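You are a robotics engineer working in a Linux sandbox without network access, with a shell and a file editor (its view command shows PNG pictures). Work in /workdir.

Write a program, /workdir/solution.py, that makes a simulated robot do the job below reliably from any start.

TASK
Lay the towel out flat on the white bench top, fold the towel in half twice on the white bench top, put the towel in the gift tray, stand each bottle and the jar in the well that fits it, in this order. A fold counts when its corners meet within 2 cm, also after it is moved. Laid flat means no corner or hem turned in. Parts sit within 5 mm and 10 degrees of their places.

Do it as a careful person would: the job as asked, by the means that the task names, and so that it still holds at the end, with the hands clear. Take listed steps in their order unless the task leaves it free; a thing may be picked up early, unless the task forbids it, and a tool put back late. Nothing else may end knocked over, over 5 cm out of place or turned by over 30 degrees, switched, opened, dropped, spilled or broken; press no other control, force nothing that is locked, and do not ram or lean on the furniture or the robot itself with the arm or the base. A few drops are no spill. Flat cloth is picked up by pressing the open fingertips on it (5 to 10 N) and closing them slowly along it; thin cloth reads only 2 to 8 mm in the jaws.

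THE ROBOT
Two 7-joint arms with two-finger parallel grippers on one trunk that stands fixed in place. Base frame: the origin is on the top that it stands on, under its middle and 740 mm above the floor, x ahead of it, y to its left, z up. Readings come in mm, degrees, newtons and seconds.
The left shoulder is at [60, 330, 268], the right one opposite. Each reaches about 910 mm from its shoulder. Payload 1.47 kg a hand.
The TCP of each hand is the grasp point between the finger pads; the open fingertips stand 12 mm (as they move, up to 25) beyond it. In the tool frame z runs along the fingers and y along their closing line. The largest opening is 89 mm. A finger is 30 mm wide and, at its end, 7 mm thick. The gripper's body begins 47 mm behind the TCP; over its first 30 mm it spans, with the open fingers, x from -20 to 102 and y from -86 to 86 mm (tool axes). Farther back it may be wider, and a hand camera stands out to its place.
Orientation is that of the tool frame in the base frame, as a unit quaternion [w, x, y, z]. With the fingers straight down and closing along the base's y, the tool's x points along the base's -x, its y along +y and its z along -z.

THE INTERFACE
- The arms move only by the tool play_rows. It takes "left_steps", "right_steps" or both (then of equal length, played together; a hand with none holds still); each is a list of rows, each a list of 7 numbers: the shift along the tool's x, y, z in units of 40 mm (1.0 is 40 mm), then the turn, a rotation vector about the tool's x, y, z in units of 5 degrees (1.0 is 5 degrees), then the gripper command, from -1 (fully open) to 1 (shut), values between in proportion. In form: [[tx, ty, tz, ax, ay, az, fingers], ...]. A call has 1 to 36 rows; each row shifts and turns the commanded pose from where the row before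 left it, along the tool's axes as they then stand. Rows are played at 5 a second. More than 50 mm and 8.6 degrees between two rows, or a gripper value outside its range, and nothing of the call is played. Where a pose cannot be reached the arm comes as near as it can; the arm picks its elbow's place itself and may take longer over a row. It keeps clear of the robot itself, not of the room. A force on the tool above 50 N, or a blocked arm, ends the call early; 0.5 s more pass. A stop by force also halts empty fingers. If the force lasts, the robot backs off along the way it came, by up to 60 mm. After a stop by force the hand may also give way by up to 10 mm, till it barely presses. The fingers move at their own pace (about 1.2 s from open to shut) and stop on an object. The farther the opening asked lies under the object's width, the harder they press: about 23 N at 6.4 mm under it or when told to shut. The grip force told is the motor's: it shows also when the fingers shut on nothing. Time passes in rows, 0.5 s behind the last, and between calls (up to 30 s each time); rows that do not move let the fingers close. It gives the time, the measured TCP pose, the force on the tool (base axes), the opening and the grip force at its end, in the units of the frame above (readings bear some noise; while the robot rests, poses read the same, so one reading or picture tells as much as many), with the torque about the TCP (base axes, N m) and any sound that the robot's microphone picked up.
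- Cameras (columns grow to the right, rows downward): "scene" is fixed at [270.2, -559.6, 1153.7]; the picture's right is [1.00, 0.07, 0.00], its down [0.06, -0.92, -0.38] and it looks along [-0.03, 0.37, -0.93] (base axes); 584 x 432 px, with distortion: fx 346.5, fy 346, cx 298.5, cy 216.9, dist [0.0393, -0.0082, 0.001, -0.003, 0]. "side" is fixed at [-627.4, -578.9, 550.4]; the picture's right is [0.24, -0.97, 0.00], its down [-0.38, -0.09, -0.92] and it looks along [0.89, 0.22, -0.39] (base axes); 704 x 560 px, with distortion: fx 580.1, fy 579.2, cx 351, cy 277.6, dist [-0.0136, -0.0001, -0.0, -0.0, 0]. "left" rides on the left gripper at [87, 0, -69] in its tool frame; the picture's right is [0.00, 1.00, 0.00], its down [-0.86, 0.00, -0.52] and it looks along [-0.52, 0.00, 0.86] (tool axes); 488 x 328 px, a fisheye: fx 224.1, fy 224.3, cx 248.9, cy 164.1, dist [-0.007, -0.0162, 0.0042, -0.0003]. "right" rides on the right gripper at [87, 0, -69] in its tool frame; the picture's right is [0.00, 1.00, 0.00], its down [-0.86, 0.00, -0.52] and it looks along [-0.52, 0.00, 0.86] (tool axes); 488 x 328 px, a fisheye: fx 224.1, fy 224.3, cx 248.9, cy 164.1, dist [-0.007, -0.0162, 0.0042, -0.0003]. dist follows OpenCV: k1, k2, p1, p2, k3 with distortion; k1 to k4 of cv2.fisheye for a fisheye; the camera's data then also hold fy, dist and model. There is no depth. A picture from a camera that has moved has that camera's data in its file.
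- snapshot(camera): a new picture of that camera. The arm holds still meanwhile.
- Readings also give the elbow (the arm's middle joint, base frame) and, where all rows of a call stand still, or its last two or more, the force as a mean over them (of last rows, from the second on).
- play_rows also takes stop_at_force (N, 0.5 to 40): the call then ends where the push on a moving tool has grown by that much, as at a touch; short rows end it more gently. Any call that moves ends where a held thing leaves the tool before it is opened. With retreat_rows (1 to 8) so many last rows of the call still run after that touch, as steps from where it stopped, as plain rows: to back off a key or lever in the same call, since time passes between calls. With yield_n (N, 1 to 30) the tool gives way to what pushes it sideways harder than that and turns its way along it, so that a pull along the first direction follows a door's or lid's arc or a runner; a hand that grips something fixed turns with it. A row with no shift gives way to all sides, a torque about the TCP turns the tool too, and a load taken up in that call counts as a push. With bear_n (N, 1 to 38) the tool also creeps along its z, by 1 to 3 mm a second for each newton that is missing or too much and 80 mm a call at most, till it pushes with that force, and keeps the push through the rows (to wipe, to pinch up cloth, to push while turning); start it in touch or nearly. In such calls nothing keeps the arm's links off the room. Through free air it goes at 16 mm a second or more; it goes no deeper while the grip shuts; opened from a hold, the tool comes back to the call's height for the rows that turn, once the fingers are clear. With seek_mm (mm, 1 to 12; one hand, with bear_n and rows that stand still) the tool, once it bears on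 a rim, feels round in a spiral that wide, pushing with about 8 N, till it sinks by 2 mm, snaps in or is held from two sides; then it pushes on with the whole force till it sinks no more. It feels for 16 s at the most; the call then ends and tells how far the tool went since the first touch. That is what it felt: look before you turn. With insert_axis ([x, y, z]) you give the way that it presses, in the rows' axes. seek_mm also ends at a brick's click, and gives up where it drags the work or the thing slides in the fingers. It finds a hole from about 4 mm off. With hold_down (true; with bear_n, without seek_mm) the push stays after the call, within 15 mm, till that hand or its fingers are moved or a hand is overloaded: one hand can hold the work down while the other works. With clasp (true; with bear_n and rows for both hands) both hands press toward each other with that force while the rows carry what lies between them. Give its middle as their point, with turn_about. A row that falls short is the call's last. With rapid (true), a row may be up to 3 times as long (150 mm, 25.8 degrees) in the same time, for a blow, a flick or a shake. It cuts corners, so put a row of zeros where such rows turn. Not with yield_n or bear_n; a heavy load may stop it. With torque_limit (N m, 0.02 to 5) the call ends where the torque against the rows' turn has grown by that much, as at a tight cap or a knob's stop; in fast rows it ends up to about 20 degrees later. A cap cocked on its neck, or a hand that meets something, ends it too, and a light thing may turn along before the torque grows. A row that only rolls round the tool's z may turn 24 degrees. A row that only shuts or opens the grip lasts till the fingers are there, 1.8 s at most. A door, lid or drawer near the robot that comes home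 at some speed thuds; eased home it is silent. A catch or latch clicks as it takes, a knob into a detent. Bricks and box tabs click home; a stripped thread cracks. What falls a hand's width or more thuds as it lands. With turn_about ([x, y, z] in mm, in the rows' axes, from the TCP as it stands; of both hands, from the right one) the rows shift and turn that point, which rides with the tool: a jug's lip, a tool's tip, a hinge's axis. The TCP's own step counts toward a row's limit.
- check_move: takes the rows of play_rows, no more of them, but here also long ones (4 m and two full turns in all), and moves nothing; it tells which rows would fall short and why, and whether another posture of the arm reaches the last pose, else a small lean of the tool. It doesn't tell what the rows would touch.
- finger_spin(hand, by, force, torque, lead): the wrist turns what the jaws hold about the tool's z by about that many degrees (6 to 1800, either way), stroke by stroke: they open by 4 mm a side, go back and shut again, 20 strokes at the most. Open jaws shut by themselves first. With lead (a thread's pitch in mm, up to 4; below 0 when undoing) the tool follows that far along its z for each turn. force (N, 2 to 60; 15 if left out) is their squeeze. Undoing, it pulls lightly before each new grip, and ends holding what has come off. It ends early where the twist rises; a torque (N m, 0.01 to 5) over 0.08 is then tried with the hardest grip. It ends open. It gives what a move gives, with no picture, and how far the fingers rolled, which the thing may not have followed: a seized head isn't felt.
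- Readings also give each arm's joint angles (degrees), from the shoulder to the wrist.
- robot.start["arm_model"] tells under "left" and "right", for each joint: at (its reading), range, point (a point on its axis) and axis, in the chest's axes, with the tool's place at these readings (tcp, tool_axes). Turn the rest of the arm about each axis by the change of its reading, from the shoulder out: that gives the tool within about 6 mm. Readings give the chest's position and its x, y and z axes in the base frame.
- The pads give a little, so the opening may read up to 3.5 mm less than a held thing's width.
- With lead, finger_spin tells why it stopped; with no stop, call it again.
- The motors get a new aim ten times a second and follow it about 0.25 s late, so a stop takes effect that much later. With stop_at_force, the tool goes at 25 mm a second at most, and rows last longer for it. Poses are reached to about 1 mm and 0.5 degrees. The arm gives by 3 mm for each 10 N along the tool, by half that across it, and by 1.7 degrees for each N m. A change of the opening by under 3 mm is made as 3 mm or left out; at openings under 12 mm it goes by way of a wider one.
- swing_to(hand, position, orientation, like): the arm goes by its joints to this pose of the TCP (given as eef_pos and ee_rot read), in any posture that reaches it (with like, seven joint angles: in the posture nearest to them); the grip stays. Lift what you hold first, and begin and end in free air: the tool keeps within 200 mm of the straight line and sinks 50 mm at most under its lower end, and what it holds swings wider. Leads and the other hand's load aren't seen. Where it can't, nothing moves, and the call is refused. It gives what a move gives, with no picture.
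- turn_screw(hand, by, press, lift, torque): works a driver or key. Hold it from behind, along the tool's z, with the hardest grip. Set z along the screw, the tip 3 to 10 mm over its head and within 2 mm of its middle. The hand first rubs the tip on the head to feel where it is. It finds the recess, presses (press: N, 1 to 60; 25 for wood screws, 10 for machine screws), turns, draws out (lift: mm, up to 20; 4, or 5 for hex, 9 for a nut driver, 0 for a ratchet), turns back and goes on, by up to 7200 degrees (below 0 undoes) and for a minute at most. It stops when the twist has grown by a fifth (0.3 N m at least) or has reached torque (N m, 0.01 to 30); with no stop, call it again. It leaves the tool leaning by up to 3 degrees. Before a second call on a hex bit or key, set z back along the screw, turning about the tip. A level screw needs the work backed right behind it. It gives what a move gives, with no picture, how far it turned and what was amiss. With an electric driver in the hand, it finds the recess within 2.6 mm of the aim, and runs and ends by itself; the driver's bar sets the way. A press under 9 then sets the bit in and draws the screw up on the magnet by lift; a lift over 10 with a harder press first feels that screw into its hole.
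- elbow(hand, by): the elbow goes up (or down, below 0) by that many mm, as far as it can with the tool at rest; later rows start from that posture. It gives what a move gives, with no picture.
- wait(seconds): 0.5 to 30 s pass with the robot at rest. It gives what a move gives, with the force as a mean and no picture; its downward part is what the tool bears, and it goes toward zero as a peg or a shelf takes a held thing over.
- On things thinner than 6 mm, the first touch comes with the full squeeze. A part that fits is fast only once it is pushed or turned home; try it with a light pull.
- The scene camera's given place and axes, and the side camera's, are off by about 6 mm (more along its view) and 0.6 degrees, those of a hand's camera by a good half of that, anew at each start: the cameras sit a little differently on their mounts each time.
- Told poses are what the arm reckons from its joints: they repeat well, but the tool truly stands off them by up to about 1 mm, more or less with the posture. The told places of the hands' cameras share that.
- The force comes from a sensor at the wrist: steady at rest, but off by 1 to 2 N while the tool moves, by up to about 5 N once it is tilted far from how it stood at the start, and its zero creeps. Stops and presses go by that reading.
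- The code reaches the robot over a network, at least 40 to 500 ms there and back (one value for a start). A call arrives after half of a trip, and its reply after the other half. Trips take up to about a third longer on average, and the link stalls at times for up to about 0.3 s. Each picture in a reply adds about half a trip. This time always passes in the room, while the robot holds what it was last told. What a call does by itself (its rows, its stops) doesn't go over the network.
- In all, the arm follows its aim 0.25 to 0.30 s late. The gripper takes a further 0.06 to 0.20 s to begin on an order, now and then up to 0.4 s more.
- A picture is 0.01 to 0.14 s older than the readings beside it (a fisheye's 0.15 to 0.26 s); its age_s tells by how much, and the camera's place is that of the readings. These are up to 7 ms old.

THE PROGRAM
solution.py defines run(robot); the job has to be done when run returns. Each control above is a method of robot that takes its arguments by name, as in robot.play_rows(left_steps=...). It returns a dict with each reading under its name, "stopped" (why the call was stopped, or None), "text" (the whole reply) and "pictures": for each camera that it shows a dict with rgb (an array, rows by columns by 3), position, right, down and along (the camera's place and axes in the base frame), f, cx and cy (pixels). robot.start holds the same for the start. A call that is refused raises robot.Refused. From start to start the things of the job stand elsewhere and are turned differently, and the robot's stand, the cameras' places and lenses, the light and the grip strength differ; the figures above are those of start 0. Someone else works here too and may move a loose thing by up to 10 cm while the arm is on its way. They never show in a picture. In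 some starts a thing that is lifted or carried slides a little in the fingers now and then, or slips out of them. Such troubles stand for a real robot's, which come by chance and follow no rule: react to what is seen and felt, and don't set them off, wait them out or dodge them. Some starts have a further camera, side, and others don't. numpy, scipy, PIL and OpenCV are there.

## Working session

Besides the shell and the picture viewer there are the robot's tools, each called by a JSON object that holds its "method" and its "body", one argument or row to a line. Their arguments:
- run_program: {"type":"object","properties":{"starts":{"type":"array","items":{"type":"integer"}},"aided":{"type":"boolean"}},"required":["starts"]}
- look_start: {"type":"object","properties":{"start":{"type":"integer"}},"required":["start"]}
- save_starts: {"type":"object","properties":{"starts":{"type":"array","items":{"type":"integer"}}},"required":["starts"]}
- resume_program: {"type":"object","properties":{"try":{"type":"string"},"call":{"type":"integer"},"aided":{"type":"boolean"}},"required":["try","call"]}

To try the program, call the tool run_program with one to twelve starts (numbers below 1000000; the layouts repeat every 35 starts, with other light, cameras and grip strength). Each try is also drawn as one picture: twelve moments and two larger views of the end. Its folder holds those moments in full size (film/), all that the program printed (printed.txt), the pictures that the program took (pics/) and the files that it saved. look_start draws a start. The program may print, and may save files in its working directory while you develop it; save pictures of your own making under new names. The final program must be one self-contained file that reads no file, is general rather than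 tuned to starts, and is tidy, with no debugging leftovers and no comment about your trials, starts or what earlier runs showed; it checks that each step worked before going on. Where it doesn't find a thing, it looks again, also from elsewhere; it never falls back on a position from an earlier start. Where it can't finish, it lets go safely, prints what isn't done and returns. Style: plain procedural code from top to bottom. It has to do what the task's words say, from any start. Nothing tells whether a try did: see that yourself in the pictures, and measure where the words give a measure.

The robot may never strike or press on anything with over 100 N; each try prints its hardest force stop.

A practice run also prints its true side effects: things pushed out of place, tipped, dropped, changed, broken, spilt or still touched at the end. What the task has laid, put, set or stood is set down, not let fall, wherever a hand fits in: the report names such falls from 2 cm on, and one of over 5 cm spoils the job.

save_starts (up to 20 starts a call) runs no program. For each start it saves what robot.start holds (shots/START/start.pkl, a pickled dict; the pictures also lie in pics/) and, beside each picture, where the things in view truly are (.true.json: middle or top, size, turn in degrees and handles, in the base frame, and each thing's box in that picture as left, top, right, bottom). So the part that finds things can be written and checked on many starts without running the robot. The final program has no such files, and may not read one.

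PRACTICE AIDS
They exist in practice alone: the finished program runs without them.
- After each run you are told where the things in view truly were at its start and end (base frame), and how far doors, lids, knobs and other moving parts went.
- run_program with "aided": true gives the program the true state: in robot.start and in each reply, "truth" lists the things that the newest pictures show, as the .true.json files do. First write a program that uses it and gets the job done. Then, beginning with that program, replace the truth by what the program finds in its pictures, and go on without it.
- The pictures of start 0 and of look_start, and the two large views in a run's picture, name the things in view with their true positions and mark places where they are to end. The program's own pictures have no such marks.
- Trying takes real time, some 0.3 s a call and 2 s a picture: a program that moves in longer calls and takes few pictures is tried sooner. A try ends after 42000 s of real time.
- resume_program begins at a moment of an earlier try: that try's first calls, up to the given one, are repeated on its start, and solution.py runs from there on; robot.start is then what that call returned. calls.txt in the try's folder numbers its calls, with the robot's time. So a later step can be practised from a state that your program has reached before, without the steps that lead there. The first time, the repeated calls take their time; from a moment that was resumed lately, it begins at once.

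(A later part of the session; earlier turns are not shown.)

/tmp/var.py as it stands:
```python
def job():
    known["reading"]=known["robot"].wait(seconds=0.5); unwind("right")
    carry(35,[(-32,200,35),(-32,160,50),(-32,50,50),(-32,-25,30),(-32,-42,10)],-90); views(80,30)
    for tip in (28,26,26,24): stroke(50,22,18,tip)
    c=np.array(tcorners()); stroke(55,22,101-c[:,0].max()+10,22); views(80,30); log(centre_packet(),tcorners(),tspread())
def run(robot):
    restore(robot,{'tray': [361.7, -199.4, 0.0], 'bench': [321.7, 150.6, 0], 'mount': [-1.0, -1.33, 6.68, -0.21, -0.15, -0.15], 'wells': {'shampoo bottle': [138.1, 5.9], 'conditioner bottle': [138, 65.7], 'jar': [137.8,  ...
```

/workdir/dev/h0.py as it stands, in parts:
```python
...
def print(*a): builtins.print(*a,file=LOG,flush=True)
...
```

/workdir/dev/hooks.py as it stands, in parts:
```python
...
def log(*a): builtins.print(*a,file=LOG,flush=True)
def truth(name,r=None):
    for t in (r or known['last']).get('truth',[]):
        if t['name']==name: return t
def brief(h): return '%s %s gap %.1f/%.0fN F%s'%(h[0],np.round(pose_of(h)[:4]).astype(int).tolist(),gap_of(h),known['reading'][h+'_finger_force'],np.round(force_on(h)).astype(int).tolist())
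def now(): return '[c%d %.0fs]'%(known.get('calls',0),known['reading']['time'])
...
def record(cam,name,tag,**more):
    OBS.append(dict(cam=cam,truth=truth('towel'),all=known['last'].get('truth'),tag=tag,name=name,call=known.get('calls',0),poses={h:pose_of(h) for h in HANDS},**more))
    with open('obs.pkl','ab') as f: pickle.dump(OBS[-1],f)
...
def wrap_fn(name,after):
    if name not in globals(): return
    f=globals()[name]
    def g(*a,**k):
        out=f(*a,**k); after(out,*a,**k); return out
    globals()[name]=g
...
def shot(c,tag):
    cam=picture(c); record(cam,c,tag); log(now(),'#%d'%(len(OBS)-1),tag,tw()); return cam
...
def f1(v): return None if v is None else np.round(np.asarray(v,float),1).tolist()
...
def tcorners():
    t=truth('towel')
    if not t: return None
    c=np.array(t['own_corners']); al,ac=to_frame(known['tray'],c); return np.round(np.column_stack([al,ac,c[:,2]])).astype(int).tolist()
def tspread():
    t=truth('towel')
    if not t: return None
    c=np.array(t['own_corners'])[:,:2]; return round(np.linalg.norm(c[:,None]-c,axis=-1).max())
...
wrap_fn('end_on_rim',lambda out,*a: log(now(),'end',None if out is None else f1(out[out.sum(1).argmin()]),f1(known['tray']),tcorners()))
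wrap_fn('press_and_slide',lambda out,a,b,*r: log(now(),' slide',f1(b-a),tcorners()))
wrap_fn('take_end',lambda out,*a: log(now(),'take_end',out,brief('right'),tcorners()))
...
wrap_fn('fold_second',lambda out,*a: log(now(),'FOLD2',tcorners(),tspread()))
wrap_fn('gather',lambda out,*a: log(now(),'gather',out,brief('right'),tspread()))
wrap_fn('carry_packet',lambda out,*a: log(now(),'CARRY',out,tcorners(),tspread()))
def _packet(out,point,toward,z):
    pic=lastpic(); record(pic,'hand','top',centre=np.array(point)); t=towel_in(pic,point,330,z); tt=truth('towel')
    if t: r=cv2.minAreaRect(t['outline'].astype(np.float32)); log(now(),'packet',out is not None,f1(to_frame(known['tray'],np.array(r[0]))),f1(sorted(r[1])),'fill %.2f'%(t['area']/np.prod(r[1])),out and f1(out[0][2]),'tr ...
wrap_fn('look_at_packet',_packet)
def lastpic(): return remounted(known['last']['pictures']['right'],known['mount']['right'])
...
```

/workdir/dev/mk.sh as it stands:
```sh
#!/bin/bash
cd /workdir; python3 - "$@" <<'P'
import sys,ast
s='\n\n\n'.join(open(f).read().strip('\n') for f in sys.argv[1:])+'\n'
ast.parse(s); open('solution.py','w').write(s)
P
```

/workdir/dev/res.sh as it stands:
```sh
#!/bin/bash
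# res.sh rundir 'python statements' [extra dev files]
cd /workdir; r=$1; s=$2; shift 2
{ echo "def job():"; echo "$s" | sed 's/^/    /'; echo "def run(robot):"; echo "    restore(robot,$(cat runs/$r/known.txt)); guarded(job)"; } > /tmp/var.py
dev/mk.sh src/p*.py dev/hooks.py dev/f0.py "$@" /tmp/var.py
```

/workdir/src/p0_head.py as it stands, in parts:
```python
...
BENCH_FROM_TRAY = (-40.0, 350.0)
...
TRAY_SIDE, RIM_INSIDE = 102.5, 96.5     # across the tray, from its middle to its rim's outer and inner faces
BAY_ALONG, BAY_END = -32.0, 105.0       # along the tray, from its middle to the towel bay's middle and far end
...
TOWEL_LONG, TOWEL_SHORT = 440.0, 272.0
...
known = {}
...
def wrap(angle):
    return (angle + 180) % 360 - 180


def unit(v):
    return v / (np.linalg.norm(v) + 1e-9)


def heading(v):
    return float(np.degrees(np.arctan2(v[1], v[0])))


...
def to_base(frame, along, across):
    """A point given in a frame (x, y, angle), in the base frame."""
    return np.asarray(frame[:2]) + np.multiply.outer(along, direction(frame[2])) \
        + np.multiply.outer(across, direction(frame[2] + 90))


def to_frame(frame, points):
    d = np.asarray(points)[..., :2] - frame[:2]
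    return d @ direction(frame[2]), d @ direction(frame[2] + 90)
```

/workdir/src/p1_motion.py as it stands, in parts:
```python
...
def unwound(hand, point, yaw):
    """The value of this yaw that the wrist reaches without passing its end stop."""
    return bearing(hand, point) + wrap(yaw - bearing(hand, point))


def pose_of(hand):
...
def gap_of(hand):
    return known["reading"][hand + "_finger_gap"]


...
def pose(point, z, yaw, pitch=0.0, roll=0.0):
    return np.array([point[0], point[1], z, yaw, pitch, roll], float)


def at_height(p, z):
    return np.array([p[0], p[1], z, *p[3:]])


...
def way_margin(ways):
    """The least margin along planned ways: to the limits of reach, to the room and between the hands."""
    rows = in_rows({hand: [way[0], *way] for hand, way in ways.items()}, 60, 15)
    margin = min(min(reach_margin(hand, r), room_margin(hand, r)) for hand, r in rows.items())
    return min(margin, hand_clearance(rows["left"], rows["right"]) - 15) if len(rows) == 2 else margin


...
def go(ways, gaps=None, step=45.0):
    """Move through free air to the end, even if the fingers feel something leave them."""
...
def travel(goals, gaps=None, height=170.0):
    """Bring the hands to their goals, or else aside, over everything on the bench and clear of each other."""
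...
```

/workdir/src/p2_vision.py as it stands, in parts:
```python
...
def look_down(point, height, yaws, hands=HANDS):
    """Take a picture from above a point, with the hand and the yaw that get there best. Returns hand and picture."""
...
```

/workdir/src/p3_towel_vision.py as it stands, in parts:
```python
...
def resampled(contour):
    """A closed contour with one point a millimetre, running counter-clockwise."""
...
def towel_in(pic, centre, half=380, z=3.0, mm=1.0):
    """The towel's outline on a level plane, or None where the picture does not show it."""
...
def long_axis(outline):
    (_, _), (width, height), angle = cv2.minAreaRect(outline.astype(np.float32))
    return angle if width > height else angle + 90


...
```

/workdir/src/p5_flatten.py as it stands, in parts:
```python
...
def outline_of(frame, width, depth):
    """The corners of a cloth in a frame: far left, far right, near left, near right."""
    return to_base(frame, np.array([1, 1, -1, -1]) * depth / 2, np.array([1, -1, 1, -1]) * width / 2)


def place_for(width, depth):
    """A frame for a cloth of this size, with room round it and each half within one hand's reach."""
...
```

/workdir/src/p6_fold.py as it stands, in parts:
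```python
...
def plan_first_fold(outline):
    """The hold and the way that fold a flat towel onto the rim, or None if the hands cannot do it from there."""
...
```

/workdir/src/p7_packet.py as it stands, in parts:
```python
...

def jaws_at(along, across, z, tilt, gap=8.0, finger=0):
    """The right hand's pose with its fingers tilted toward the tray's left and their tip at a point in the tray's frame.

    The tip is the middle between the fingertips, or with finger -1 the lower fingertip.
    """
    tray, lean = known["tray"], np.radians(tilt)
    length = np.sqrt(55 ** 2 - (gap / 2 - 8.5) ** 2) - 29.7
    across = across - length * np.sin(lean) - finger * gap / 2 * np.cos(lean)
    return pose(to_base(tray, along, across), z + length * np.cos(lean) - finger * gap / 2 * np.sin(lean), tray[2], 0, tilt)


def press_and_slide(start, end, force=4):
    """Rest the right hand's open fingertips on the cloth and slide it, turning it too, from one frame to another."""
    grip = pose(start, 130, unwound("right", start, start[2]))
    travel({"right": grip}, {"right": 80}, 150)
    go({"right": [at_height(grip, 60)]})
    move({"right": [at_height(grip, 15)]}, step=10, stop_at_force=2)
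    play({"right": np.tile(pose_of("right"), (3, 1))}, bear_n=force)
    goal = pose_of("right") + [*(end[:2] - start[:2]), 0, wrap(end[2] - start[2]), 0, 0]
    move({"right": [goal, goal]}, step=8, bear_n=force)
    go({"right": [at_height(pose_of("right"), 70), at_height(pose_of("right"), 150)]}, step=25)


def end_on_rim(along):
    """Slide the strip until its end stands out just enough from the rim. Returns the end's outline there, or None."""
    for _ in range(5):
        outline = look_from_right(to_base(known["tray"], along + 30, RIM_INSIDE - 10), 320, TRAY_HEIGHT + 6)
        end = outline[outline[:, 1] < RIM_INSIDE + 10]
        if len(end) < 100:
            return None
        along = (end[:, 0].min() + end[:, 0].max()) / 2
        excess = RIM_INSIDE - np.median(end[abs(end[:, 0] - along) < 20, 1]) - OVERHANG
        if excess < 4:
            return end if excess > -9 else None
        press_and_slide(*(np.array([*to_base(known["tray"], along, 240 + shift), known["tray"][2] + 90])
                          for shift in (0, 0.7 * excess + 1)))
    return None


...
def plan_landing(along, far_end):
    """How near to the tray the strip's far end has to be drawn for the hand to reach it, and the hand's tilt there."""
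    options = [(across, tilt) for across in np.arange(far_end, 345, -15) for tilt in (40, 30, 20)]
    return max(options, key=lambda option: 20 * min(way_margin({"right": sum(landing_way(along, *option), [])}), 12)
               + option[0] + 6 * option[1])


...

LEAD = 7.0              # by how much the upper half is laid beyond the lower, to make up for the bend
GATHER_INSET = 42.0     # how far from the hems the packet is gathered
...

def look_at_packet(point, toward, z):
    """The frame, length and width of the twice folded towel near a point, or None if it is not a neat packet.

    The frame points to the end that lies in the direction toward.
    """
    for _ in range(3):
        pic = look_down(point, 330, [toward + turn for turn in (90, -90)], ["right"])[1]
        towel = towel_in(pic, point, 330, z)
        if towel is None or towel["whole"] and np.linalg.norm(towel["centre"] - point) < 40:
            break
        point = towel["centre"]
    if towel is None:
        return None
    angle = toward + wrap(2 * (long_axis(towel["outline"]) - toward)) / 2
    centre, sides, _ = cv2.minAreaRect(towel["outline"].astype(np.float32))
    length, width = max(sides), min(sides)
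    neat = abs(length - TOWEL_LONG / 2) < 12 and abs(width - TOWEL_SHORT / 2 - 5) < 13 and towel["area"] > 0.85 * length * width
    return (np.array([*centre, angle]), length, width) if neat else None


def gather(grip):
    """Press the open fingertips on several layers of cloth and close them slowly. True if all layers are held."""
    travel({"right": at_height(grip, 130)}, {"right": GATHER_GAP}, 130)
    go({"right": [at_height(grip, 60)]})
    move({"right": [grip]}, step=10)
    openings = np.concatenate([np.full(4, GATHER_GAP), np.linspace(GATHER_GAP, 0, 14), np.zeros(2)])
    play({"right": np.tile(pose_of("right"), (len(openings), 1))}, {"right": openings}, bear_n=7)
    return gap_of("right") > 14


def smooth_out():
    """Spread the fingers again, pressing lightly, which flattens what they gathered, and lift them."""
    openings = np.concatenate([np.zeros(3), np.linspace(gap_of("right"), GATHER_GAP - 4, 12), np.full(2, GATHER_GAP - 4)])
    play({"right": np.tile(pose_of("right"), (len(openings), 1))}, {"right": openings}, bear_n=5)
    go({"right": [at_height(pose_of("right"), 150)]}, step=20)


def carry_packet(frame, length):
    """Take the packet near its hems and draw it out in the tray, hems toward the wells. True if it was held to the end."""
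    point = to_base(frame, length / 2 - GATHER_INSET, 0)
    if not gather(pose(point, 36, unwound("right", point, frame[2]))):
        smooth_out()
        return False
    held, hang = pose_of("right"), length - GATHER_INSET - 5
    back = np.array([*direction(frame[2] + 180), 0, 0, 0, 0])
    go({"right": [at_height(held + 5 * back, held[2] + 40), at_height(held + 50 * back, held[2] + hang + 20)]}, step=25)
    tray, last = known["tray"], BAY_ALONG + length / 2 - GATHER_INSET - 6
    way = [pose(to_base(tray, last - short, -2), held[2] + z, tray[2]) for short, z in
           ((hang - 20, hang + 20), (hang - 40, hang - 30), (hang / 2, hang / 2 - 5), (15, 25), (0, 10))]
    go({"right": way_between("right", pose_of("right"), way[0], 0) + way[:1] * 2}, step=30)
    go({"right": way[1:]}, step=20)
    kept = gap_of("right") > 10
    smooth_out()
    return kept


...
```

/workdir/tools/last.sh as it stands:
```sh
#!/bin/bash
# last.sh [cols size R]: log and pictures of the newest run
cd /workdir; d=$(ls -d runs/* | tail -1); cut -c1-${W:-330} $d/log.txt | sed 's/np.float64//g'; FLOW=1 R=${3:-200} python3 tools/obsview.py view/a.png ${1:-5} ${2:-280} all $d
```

View /workdir/view/a.png

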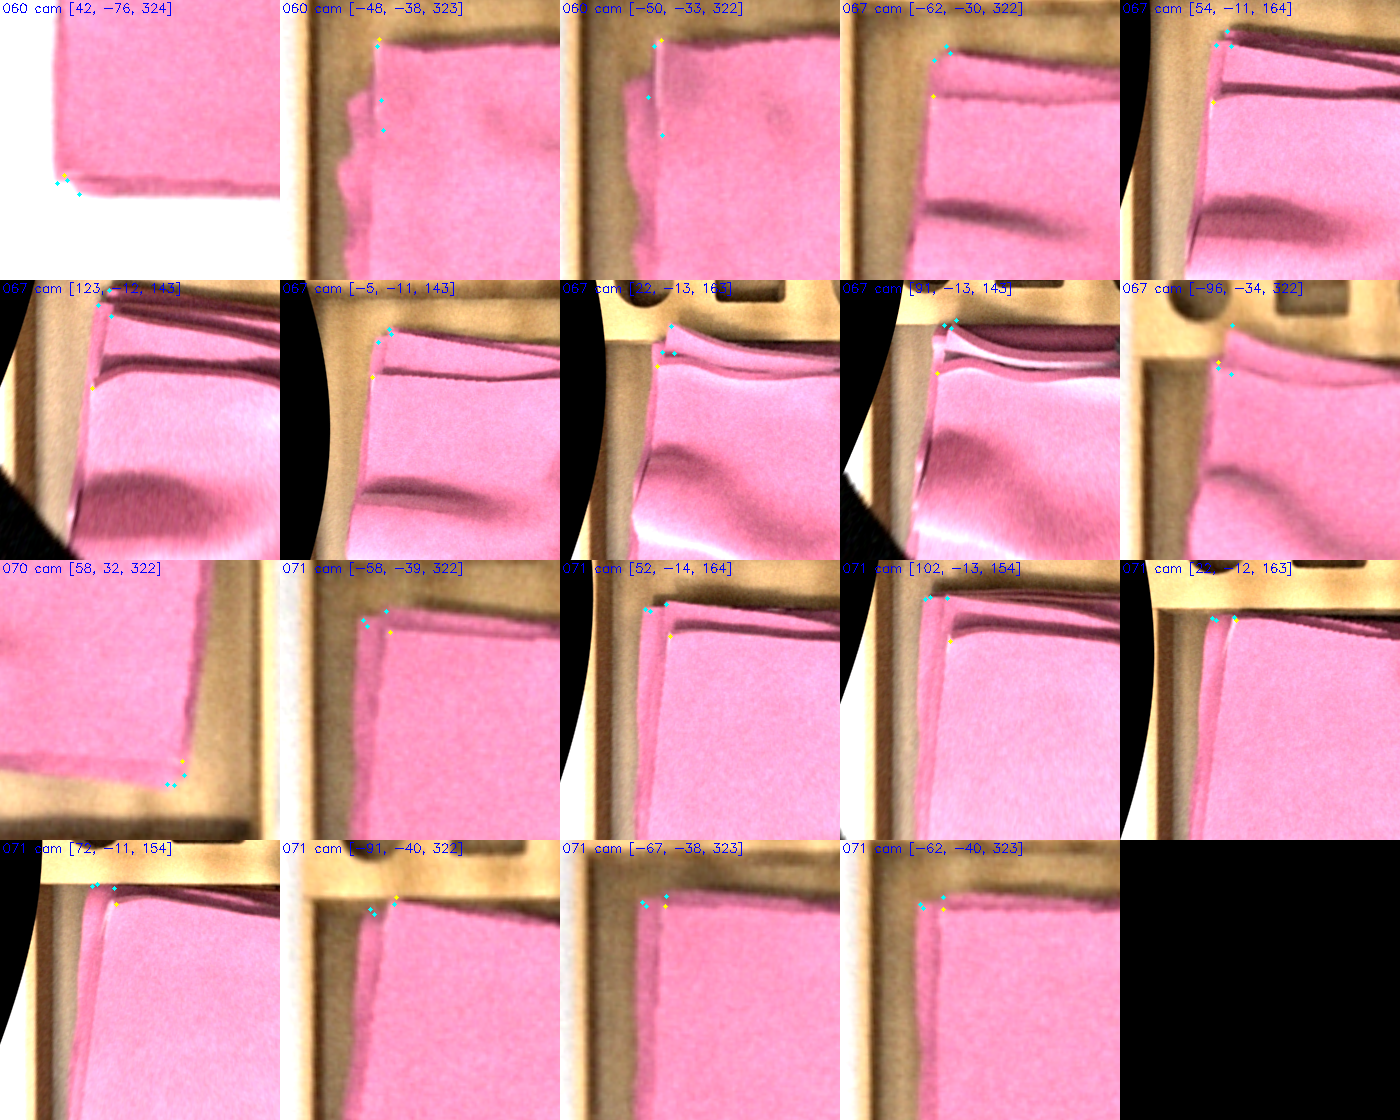

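```bash
cd /workdir; cat > /tmp/t8.py <<'E'
import glob
exec(''.join(open(f).read()+'\n\n' for f in sorted(glob.glob('src/p*.py'))))
np.set_printoptions(suppress=True,precision=0,linewidth=200)
for T in [(360,-600,0),(360,-400,0),(360,-300,0),(360,-250,0),(360,-200,0),(360,-150,0),(310,-550,0),(260,-500,0),(607,-382,45),(537,-311,45)]:
    known.clear(); known.update(places={},tray=np.array(T,float)); known['bench']=np.array([*to_base(known['tray'],*BENCH_FROM_TRAY),T[2]])
    F=place_for(440.,272.); c=outline_of(F,437,270)[[0,1,3,2]]
    plan=plan_first_fold(resampled(c))
    if plan is None: print(T,F,'no plan'); continue
    hold,way=plan; mid=(way['left'][-1][:2]+way['right'][-1][:2])/2; al=to_frame(known['tray'],mid)[0]-68
    far,tilt=plan_landing(al,RIM_INSIDE+TOWEL_LONG-30)
    a0,c0=al,far-218+35; a1=BAY_ALONG-(a0-BAY_ALONG)*0.25
    P=lambda a,c,z,t: pose(to_base(known['tray'],a,c),z,T[2]+t)
    m1=way_margin({'right':[P(a0,c0,40,-90),P(a0+(a1-a0)*.3,c0+(-42-c0)*.3,90,-90),P(a1,-42,50,-90)]})
    m2=way_margin({'right':[P(-32,33,37,-90),P(-32,0,37,10)]})
    print(T,F,'along %.0f far %.0f tilt %.0f'%(al,far,tilt),'drag %.0f turn %.0f'%(m1,m2),'nudge',[round(way_margin({'right':[pose(to_base(known['tray'],a,-46),47,T[2],p) for a in (-85,-125)]})) for p in (0,-10,-20)])
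E
python3 /tmp/t8.py
```

```text
(360, -600, 0) [440.   0.   0.] along -30 far 506 tilt 40 drag 105 turn 105 nudge [105, 135, 170]
(360, -400, 0) [440.   0.   0.] along -30 far 492 tilt 40 drag 105 turn 105 nudge [7, 95, 104]
(360, -300, 0) [460. 100.   0.] along -30 far 402 tilt 40 drag 105 turn 105 nudge [-93, 41, 84]
(360, -250, 0) [460. 140.   0.] along -30 far 402 tilt 30 drag 90 turn 105 nudge [-86, 47, 86]
(360, -200, 0) [440. 200.   0.] along -30 far 402 tilt 20 drag 77 turn 105 nudge [-39, 81, 95]
(360, -150, 0) [440. 240.   0.] along -30 far 356 tilt 20 drag 76 turn 105 nudge [38, 102, 111]
(310, -550, 0) [440.   0.   0.] along -30 far 506 tilt 40 drag 62 turn 105 nudge [105, 133, 162]
(260, -500, 0) [400.   0.   0.] along 45 far 506 tilt 40 drag -3 turn 23 nudge [62, 89, 93]
(607, -382, 45) [400. -40.  30.] along -30 far 432 tilt 40 drag 105 turn 105 nudge [105, 131, 133]
(537, -311, 45) [400.  40.  45.] along 45 far 402 tilt 40 drag 105 turn 105 nudge [105, 136, 171]
```

```bash
cd /workdir; cp src/p7_packet.py dev/p7_old.py; python3 - <<'E'
s=open('src/p7_packet.py').read()
a=s.index('def press_and_slide'); b=s.index('def end_on_rim')
s=s[:a]+'''def press_and_slide(frames, z):
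    """Rest the right hand's open fingertips lightly on the cloth, at the height z, and slide it through these frames."""
    way = [pose(frame, z + TIPS_BEYOND, frame[2]) for frame in frames]
    way = [p + [0, 0, 0, unwound("right", way[-1], way[-1][3]) - way[-1][3], 0, 0] for p in way]
    travel({"right": at_height(way[0], 130)}, {"right": GATHER_GAP}, 130)
    go({"right": [at_height(way[0], way[0][2] + 25)]})
    go({"right": way[:1] + way + way[-1:] * 2 + [at_height(way[-1], way[-1][2] + 20)]}, step=8)
    go({"right": [at_height(way[-1], 150)]})


'''+s[b:]
s=s.replace('''        press_and_slide(*(np.array([*to_base(known["tray"], along, 240 + shift), known["tray"][2] + 90])
                          for shift in (0, 0.7 * excess + 1)))''','''        press_and_slide([in_tray(along, 240 + shift, 90) for shift in (0, 0.7 * excess + 1)], 8)''')
s=s.replace('''def jaws_at(''','''LEAD = 12.0             # by how much the upper half is laid beyond the lower, to make up for the bend
GATHER_GAP = 80.0
TIPS_BEYOND = 15.5      # how far the fingertips stand beyond the TCP at that opening


def in_tray(along, across, turn):
    return np.array([*to_base(known["tray"], along, across), known["tray"][2] + turn])


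def jaws_at(''',1)
a=s.index('LEAD = 7.0'); b=s.index('def look_at_packet')
s=s[:a]+'''# The packet is drawn low over the rim by its crease and then turned in the bay, since its layers shift if it hangs.

GATHER_INSET = 35.0     # how far from the second crease the packet is gathered
PACKET_TOP = 22.0       # the height to which the fingertips press the packet in the tray


'''+s[b:]
s=s.replace("in the tray\n\n# The packet","in the tray\n# The packet")
a=s.index('def carry_packet')
s=s[:a]+'''def draw_into_tray(frame, length):
    """Draw the packet over the rim until it lies across the bay. True if it was held to the end."""
    point = to_base(frame, GATHER_INSET - length / 2, 0)
    if not gather(pose(point, 36, unwound("right", point, frame[2] - 180))):
        smooth_out()
        return False
    held, goal = pose_of("right"), to_base(known["tray"], BAY_ALONG, -42)
    run, yaw = np.linalg.norm(goal - held[:2]), unwound("right", goal, heading(goal - held[:2]))
    go({"right": [pose(goal + left * unit(held[:2] - goal), held[2] + lift, yaw) for left, lift in
                  ((run - 27, 35), (run - 67, 50), (92, 50), (17, 30), (0, 10))]}, step=15)
    kept = gap_of("right") > 10
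    smooth_out()
    return kept


def turn_in_tray():
    """Turn the packet until its hems face the robot and slide it to the bay's middle. True if it lies there, neatly folded."""
    goal = in_tray(BAY_ALONG, 0, 90)
    packet = look_at_packet(to_base(goal, 25, 0), goal[2], PACKET_TOP)
    if packet is not None:
        start = packet[0] - [0, 0, 90]
        press_and_slide([start, start + [0, 0, 45], goal + [0, 0, 7]], PACKET_TOP)
    for _ in range(4):
        packet = look_at_packet(goal[:2], goal[2] + 90, PACKET_TOP)
        if packet is None:
            return False
        start = packet[0] - [0, 0, 90]
        if np.linalg.norm(start[:2] - goal[:2]) < 3 and abs(start[2] - goal[2]) < 4:
            break
        press_and_slide([start, goal], PACKET_TOP)
    return True
'''
open('src/p7_packet.py','w').write(s)
s=open('dev/hooks.py').read()
s=s.replace("wrap_fn('press_and_slide',lambda out,a,b,*r: log(now(),' slide',f1(b-a),tcorners()))","wrap_fn('press_and_slide',lambda out,a,*r: log(now(),' slide',f1(a[-1]-a[0]),tcorners(),tspread()))")
s=s.replace("wrap_fn('carry_packet'","wrap_fn('draw_into_tray'").replace("log(now(),'gather',out,brief('right'),tspread())","log(now(),'gather',out,brief('right'),tcorners(),tspread())")
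open('dev/hooks.py','w').write(s)
E
cat > dev/e39.py <<'E'
def hemviews(which=((0,150),(-25,150),(0,200))):
    tray=known['tray']
    for da,h in which:
        look_down(to_base(tray,-141+da,-45),h,tray[2]+np.array([90,-90,135,-135]),['right']); record(lastpic(),'right','corner')
E
dev/res.sh 060_start4 'pk=look_at_packet(to_base(known["tray"],-34,300),90,15.)
log("DRAW",draw_into_tray(*pk[:2]))
log("TURN",turn_in_tray(),tcorners(),tspread()); hemviews()' dev/e39.py
```

```text
(no output)
```

{"method": "resume_program", "body": {
  "try": "060_start4",
  "call": 109,
  "aided": true
}}

```text
start 4: the program ran to its end; ended at 298 s after 19 calls; force stops 0; side effects: none; picture: runs/072_start4/film.png
truly, at the start (base frame, mm): towel middle [363.0, 371.0, 19.0], its own corners [[389.0, 316.0, 3.0], [444.0, 416.0, 3.0], [225.0, 452.0, 3.0], [351.0, 237.0, 4.0]], 33% lying open; white bench top top [320.0, 150.0, 0.0], turned -90.0 degrees; tray top [328.0, -200.0, 5.0], turned -90.0 degrees; round conditioner bottle middle [426.0, -450.0, 44.0], turned 12.0 degrees; small shampoo bottle middle [576.0, -286.0, 51.0], turned 63.0 degrees; small mask jar middle [82.0, -226.0, 23.0], turned -134.0 degrees; gift tray middle [360.0, -200.0, 13.0], turned -90.0 degrees
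truly, at the end (base frame, mm): towel middle [324.0, -174.0, 22.0], its own corners [[265.0, -77.0, 8.0], [262.0, -80.0, 20.0], [267.0, -72.0, 36.0], [270.0, -91.0, 61.0]], 25% lying open; white bench top top [320.0, 150.0, 0.0], turned -90.0 degrees; tray top [328.0, -200.0, 5.0], turned -90.0 degrees; round conditioner bottle middle [426.0, -450.0, 44.0], turned 12.0 degrees; small shampoo bottle middle [576.0, -286.0, 51.0], turned 63.0 degrees; small mask jar middle [82.0, -226.0, 23.0], turned -134.0 degrees; gift tray middle [360.0, -200.0, 13.0], turned -90.0 degrees
```

```bash
cd /workdir; tools/last.sh 4 340 160
```

```text
[c2 256s] packet True [-35.5, 301.0] [146.0, 218.8] fill 0.93 89.7 true [-38.7, 300.4] 15
[c6 269s] gather True r [327, 28, 39, -90] gap 18.1/19N F[0, 0, 8] [[-99, 403, 3], [-106, 396, 4], [-98, 404, 14], [-94, 390, 29]] 15
[c9 282s] CARRY True [[-97, 122, 8], [-100, 119, 20], [-95, 127, 36], [-92, 108, 61]] 19
DRAW True
[c11 286s] packet False [-30.5, 28.5] [157.0, 213.0] fill 0.88 None true [-37.7, 25.4] 19
[c13 290s] packet False [-30.5, 27.5] [157.0, 215.0] fill 0.88 None true [-37.7, 25.4] 19
TURN False [[-97, 122, 8], [-100, 119, 20], [-95, 127, 36], [-92, 108, 61]] 19
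```

View /workdir/view/a.png

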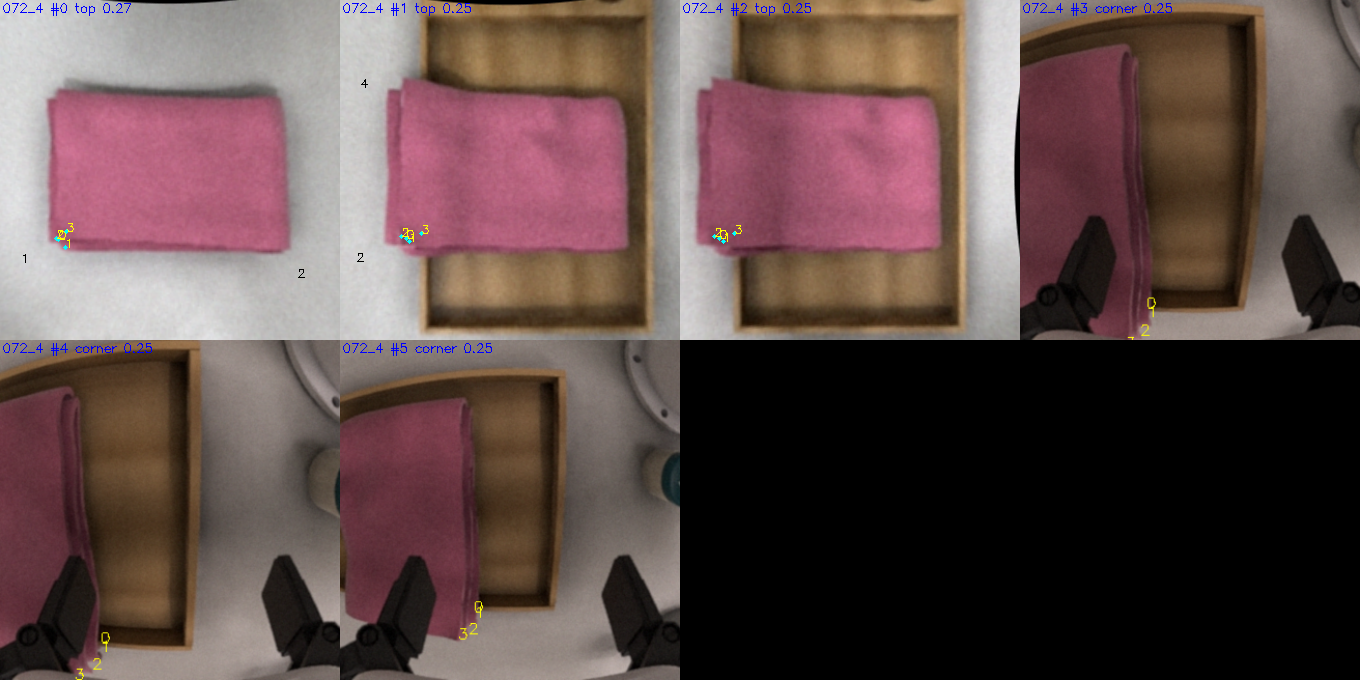

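```bash
cd /workdir; python3 - <<'E'
s=open('src/p7_packet.py').read()
a=s.index('def look_at_packet'); b=s.index('def gather')
s=s[:a]+'''def look_at_packet(point, toward, z, slack=13):
    """The frame of the twice folded towel near a point, or None if its outline is not a packet's, within a slack.

    The frame points to the end that lies in the direction toward.
    """
    for _ in range(3):
        pic = look_down(point, 330, [toward + turn for turn in (90, -90)], ["right"])[1]
        towel = towel_in(pic, point, 330, z)
        if towel is None or towel["whole"] and np.linalg.norm(towel["centre"] - point) < 40:
            break
        point = towel["centre"]
    if towel is None:
        return None
    outline = towel["outline"].astype(np.float32)
    moments, sides = cv2.moments(outline), np.sort(cv2.minAreaRect(outline)[1])
    angle = toward + wrap(heading([moments["mu20"] - moments["mu02"], 2 * moments["mu11"]]) - 2 * toward) / 2
    neat = abs(sides - [TOWEL_SHORT / 2 + 5, TOWEL_LONG / 2]).max() < slack and towel["area"] > 0.82 * sides.prod()
    return np.array([*towel["centre"], angle]) if neat else None


'''+s[b:]
s=s.replace("def draw_into_tray(frame, length):","def draw_into_tray(frame):").replace("GATHER_INSET - length / 2, 0)","GATHER_INSET - TOWEL_LONG / 4, 0)")
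s=s.replace("packet = look_at_packet(to_base(goal, 25, 0), goal[2], PACKET_TOP)","packet = look_at_packet(to_base(goal, 25, 0), goal[2], PACKET_TOP + 8, 25)").replace("packet[0] - [0, 0, 90]","packet - [0, 0, 90]")
open('src/p7_packet.py','w').write(s)
s=open('dev/hooks.py').read()
s=s.replace("def _packet(out,point,toward,z):","def _packet(out,point,toward,z,*a):").replace("f1(to_frame(known['tray'],np.array(r[0]))),f1(sorted","f1(to_frame(known['tray'],t['centre'])),f1(sorted").replace("out and f1(out[0][2])","None if out is None else f1(out[2])")
open('dev/hooks.py','w').write(s)
E
dev/res.sh 060_start4 'pk=look_at_packet(to_base(known["tray"],-34,300),90,15.)
log("DRAW",draw_into_tray(pk))
log("TURN",turn_in_tray(),tcorners(),tspread()); hemviews()' dev/e39.py
```

```text
(no output)
```

{"method": "resume_program", "body": {
  "try": "060_start4",
  "call": 109,
  "aided": true
}}

```text
start 4: the program ran to its end; ended at 314 s after 29 calls; force stops 0; side effects: none; picture: runs/073_start4/film.png
truly, at the start (base frame, mm): towel middle [363.0, 371.0, 19.0], its own corners [[389.0, 316.0, 3.0], [444.0, 416.0, 3.0], [225.0, 452.0, 3.0], [351.0, 237.0, 4.0]], 33% lying open; white bench top top [320.0, 150.0, 0.0], turned -90.0 degrees; tray top [328.0, -200.0, 5.0], turned -90.0 degrees; round conditioner bottle middle [426.0, -450.0, 44.0], turned 12.0 degrees; small shampoo bottle middle [576.0, -286.0, 51.0], turned 63.0 degrees; small mask jar middle [82.0, -226.0, 23.0], turned -134.0 degrees; gift tray middle [360.0, -200.0, 13.0], turned -90.0 degrees
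truly, at the end (base frame, mm): towel middle [331.0, -203.0, 18.0], its own corners [[221.0, -226.0, 8.0], [226.0, -266.0, 8.0], [227.0, -264.0, 20.0], [245.0, -263.0, 37.0]], 26% lying open; white bench top top [320.0, 150.0, 0.0], turned -90.0 degrees; tray top [328.0, -200.0, 5.0], turned -90.0 degrees; round conditioner bottle middle [426.0, -450.0, 44.0], turned 12.0 degrees; small shampoo bottle middle [576.0, -286.0, 51.0], turned 63.0 degrees; small mask jar middle [82.0, -226.0, 23.0], turned -134.0 degrees; gift tray middle [360.0, -200.0, 13.0], turned -90.0 degrees
```

```bash
cd /workdir; tools/last.sh 4 340 160
```

```text
[c2 256s] packet True [-38.2, 302.0] [146.0, 218.8] fill 0.93 86.8 true [-38.7, 300.4] 15
[c6 268s] gather True r [320, 30, 40, -93] gap 21.3/21N F[0, 0, 8] [[-100, 399, 3], [-107, 392, 3], [-99, 399, 14], [-93, 389, 30]] 14
[c9 281s] CARRY True [[-84, 124, 22], [-109, 115, 25], [-110, 115, 42], [-107, 92, 60]] 39
DRAW True
[c11 285s] packet True [-37.4, 30.6] [148.0, 206.6] fill 0.87 93.9 true [-39.7, 23.4] 39
[c15 294s]  slide [5.4, -30.6, 93.1] [[-135, -33, 8], [-127, -72, 8], [-127, -71, 21], [-108, -69, 38]] 45
[c17 296s] packet True [-27.3, -0.1] [140.0, 212.0] fill 0.92 183.4 true [-26.7, -3.6] 45
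[c21 304s]  slide [-4.7, 0.1, -3.4] [[-141, -27, 8], [-136, -67, 8], [-135, -65, 20], [-117, -64, 37]] 44
[c23 306s] packet True [-30.7, -0.0] [141.0, 213.9] fill 0.92 180.6 true [-30.7, -3.6] 44
TURN True [[-141, -27, 8], [-136, -67, 8], [-135, -65, 20], [-117, -64, 37]] 44
```

View /workdir/view/a.png

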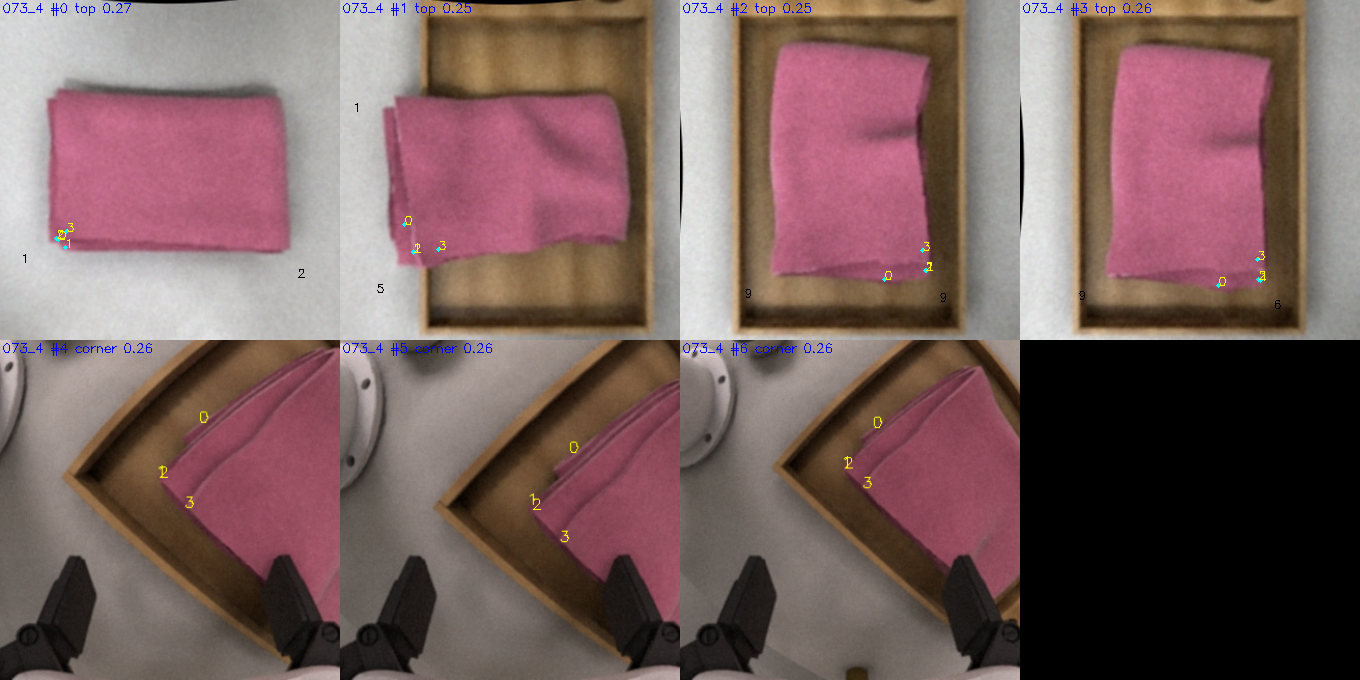

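```bash
cd /workdir; ls runs/073_start4/film runs/073_start4/pics; cat runs/073_start4/calls.txt | tail -30 | cut -c1-150; python3 - <<'E'
import glob
from PIL import Image
fs=sorted(glob.glob('runs/073_start4/film/*.png')); print(Image.open(fs[0]).size)
E
```

```text
runs/073_start4/film:
00_254s.png
01_254s.png
02_268s.png
03_268s.png
04_268s.png
05_285s.png
06_285s.png
07_300s.png
08_300s.png
09_300s.png
10_314s.png
11_314s.png

runs/073_start4/pics:
141_right.json
141_right.png
143_right.json
143_right.png
154_right.json
154_right.png
160_right.json
160_right.png
167_right.json
167_right.png
169_right.json
169_right.png
171_right.json
171_right.png
173_right.json
173_right.png
109 254.1 s snapshot
110 255.6 s play_rows
111 255.7 s snapshot
112 259.6 s play_rows
113 260.6 s play_rows
114 261.9 s play_rows
115 267.9 s play_rows
116 272.9 s play_rows
117 279.3 s play_rows
118 281.2 s play_rows
119 284.6 s play_rows
120 284.7 s snapshot
121 287.0 s play_rows
122 288.0 s play_rows
123 293.2 s play_rows
124 294.5 s play_rows
125 296.3 s play_rows
126 296.4 s snapshot
127 298.8 s play_rows
128 300.0 s play_rows
129 302.8 s play_rows
130 304.1 s play_rows
131 305.9 s play_rows
132 306.0 s snapshot
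133 309.4 s play_rows
134 309.5 s snapshot
135 311.8 s play_rows
136 311.8 s snapshot
137 313.9 s play_rows
138 314.0 s snapshot
(640, 400)
```

View /workdir/runs/073_start4/film.png

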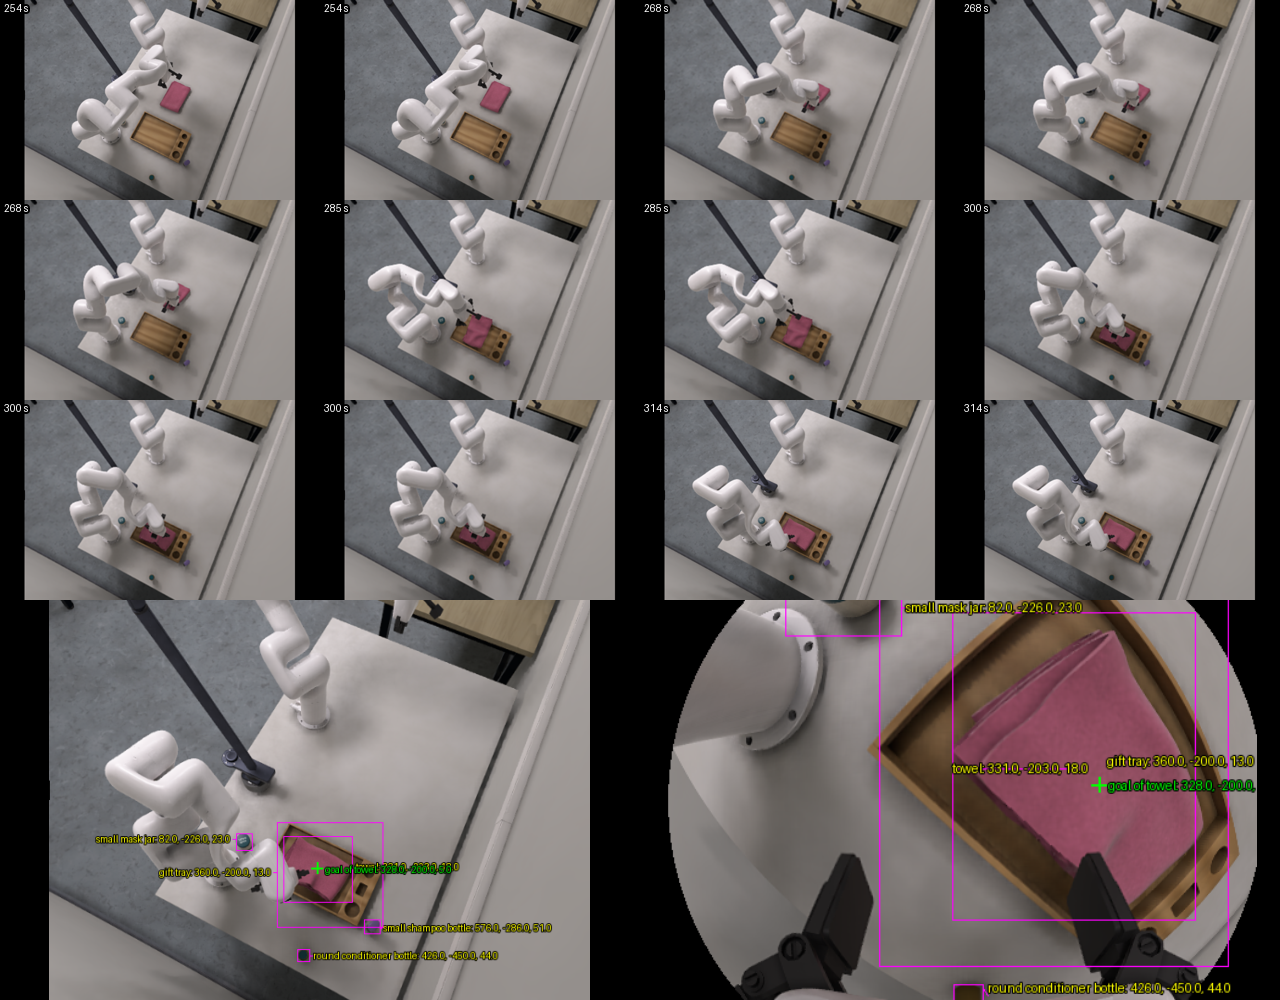

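```bash
cd /workdir
python3 - <<'E'
s=open('src/p7_packet.py').read()
a=s.index('    outline = towel["outline"].astype'); b=s.index('def gather')
s=s[:a]+'''    centre, sides, _ = cv2.minAreaRect(towel["outline"].astype(np.float32))
    neat = abs(np.sort(sides) - [TOWEL_SHORT / 2 + 5, TOWEL_LONG / 2]).max() < slack and towel["area"] > 0.82 * np.prod(sides)
    return np.array([*centre, toward + wrap(2 * (long_axis(towel["outline"]) - toward)) / 2]) if neat else None


'''+s[b:]
open('src/p7_packet.py','w').write(s)
E
cat > dev/e40.py <<'E'
def rel():
    c=np.array(truth('towel')['own_corners']); return tcorners(),tspread()
def cc(a,b,yaw,gap,end,turn,lifts=(35,50,50,30,10),pics=True):
    global GATHER_GAP
    tray=known['tray']; frame=np.array([*to_base(tray,-35.,301.),89.7]); GATHER_GAP=gap
    point=to_base(frame,a-109,b-70)
    gather(pose(point,36,unwound('right',point,frame[2]-180+yaw)))
    if pics: shot('side','h')
    held=pose_of('right'); goal=to_base(tray,*end); run=np.linalg.norm(goal-held[:2])
    way=[pose(goal+left*unit(held[:2]-goal),held[2]+lift,held[3]-turn*part) for left,lift,part in zip((run-27,run-67,92,17,0),lifts,(0.15,0.4,0.85,1,1))]
    for part in way[:2],way[2:3],way[3:]:
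        go({'right':list(part)},step=15); log('  ',f1(to_frame(tray,pose_of('right'))),brief('right'),*rel())
        if pics: shot('side','h')
    smooth_out(); log(' END',*rel()); GATHER_GAP=80
    pk=look_at_packet(to_base(tray,-32,35),tray[2]+90-turn,30,40)
    goal=in_tray(BAY_ALONG,0,-90); start=pk-[0,0,90]; start[2]=pk[2]-90
    press_and_slide([start,(start+goal)/2,goal-[0,0,3]],PACKET_TOP)
    look_at_packet(goal[:2],tray[2],PACKET_TOP)
    look_down(to_base(tray,110,45),165,tray[2]+np.array([90,-90]),['right']); record(lastpic(),'right','corner')
E
dev/res.sh 060_start4 'cc(32,32,45,80,(-52,-43),37)' dev/e40.py
```

```text
(no output)
```

{"method": "resume_program", "body": {
  "try": "060_start4",
  "call": 109,
  "aided": true
}}

```text
start 4: the program ran to its end; ended at 283 s after 15 calls; force stops 0; side effects: none; picture: runs/074_start4/film.png
truly, at the start (base frame, mm): towel middle [363.0, 371.0, 19.0], its own corners [[389.0, 316.0, 3.0], [444.0, 416.0, 3.0], [225.0, 452.0, 3.0], [351.0, 237.0, 4.0]], 33% lying open; white bench top top [320.0, 150.0, 0.0], turned -90.0 degrees; tray top [328.0, -200.0, 5.0], turned -90.0 degrees; round conditioner bottle middle [426.0, -450.0, 44.0], turned 12.0 degrees; small shampoo bottle middle [576.0, -286.0, 51.0], turned 63.0 degrees; small mask jar middle [82.0, -226.0, 23.0], turned -134.0 degrees; gift tray middle [360.0, -200.0, 13.0], turned -90.0 degrees
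truly, at the end (base frame, mm): towel middle [309.0, -162.0, 26.0], its own corners [[320.0, -43.0, 3.0], [313.0, -47.0, 10.0], [324.0, -50.0, 22.0], [319.0, -58.0, 49.0]], 23% lying open; white bench top top [320.0, 150.0, 0.0], turned -90.0 degrees; tray top [328.0, -200.0, 5.0], turned -90.0 degrees; round conditioner bottle middle [426.0, -450.0, 44.0], turned 12.0 degrees; small shampoo bottle middle [576.0, -286.0, 51.0], turned 63.0 degrees; small mask jar middle [82.0, -226.0, 23.0], turned -134.0 degrees; gift tray middle [360.0, -200.0, 13.0], turned -90.0 degrees
```

```bash
cd /workdir; tools/last.sh 4 340 160
```

```text
[c4 266s] gather True r [366, 26, 36, -45] gap 16.3/18N F[0, -1, 7] [[-85, 404, 3], [-93, 398, 4], [-84, 404, 14], [-80, 392, 29]] 14
[c5 266s] #0 h ([[277, 205, 3], [269, 199, 4], [278, 205, 14], [282, 193, 29]], 0.22, 41.0)
   [-10.5, 159.2] r [351, -40, 82, -59] gap 15.2/15N F[0, 0, -1] [[-59, 343, 3], [-69, 339, 4], [-58, 343, 14], [-57, 331, 29]] 14
[c7 268s] #1 h ([[303, 144, 3], [293, 140, 4], [304, 144, 14], [305, 132, 29]], 0.2, 85.0)
   [-34.1, 46.9] r [328, -152, 86, -77] gap 14.8/14N F[0, 0, -1] [[-39, 239, 3], [-50, 237, 4], [-38, 239, 14], [-40, 226, 29]] 15
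[c9 270s] #2 h ([[323, 40, 3], [312, 38, 4], [324, 40, 14], [322, 27, 29]], 0.2, 89.0)
   [-50.3, -42.4] r [311, -242, 47, -82] gap 14.8/14N F[1, 1, 3] [[-42, 157, 3], [-49, 153, 10], [-38, 149, 22], [-43, 141, 48]] 16
[c11 273s] #3 h ([[320, -43, 3], [313, -46, 10], [324, -50, 22], [319, -58, 47]], 0.21, 54.0)
 END [[-42, 156, 3], [-49, 152, 10], [-38, 149, 22], [-43, 141, 49]] 15
[c15 283s] packet False [-50.7, 45.0] [149.9, 200.4] fill 0.81 None true [-52.7, 37.4] 15
[c15 283s] Traceback (most recent call last):
  File "solution.py", line 1582, in guarded
    try: f()
         ~^^
  File "solution.py", line 1688, in job
    cc(32,32,45,80,(-52,-43),37)
    ~~^^^^^^^^^^^^^^^^^^^^^^^^^^
  File "solution.py", line 1681, in cc
    goal=in_tray(BAY_ALONG,0,-90); start=pk-[0,0,90]; start[2]=pk[2]-90
                                         ~~^~~~~~~~~
TypeError: unsupported operand type(s) for -: 'NoneType' and 'list'
```

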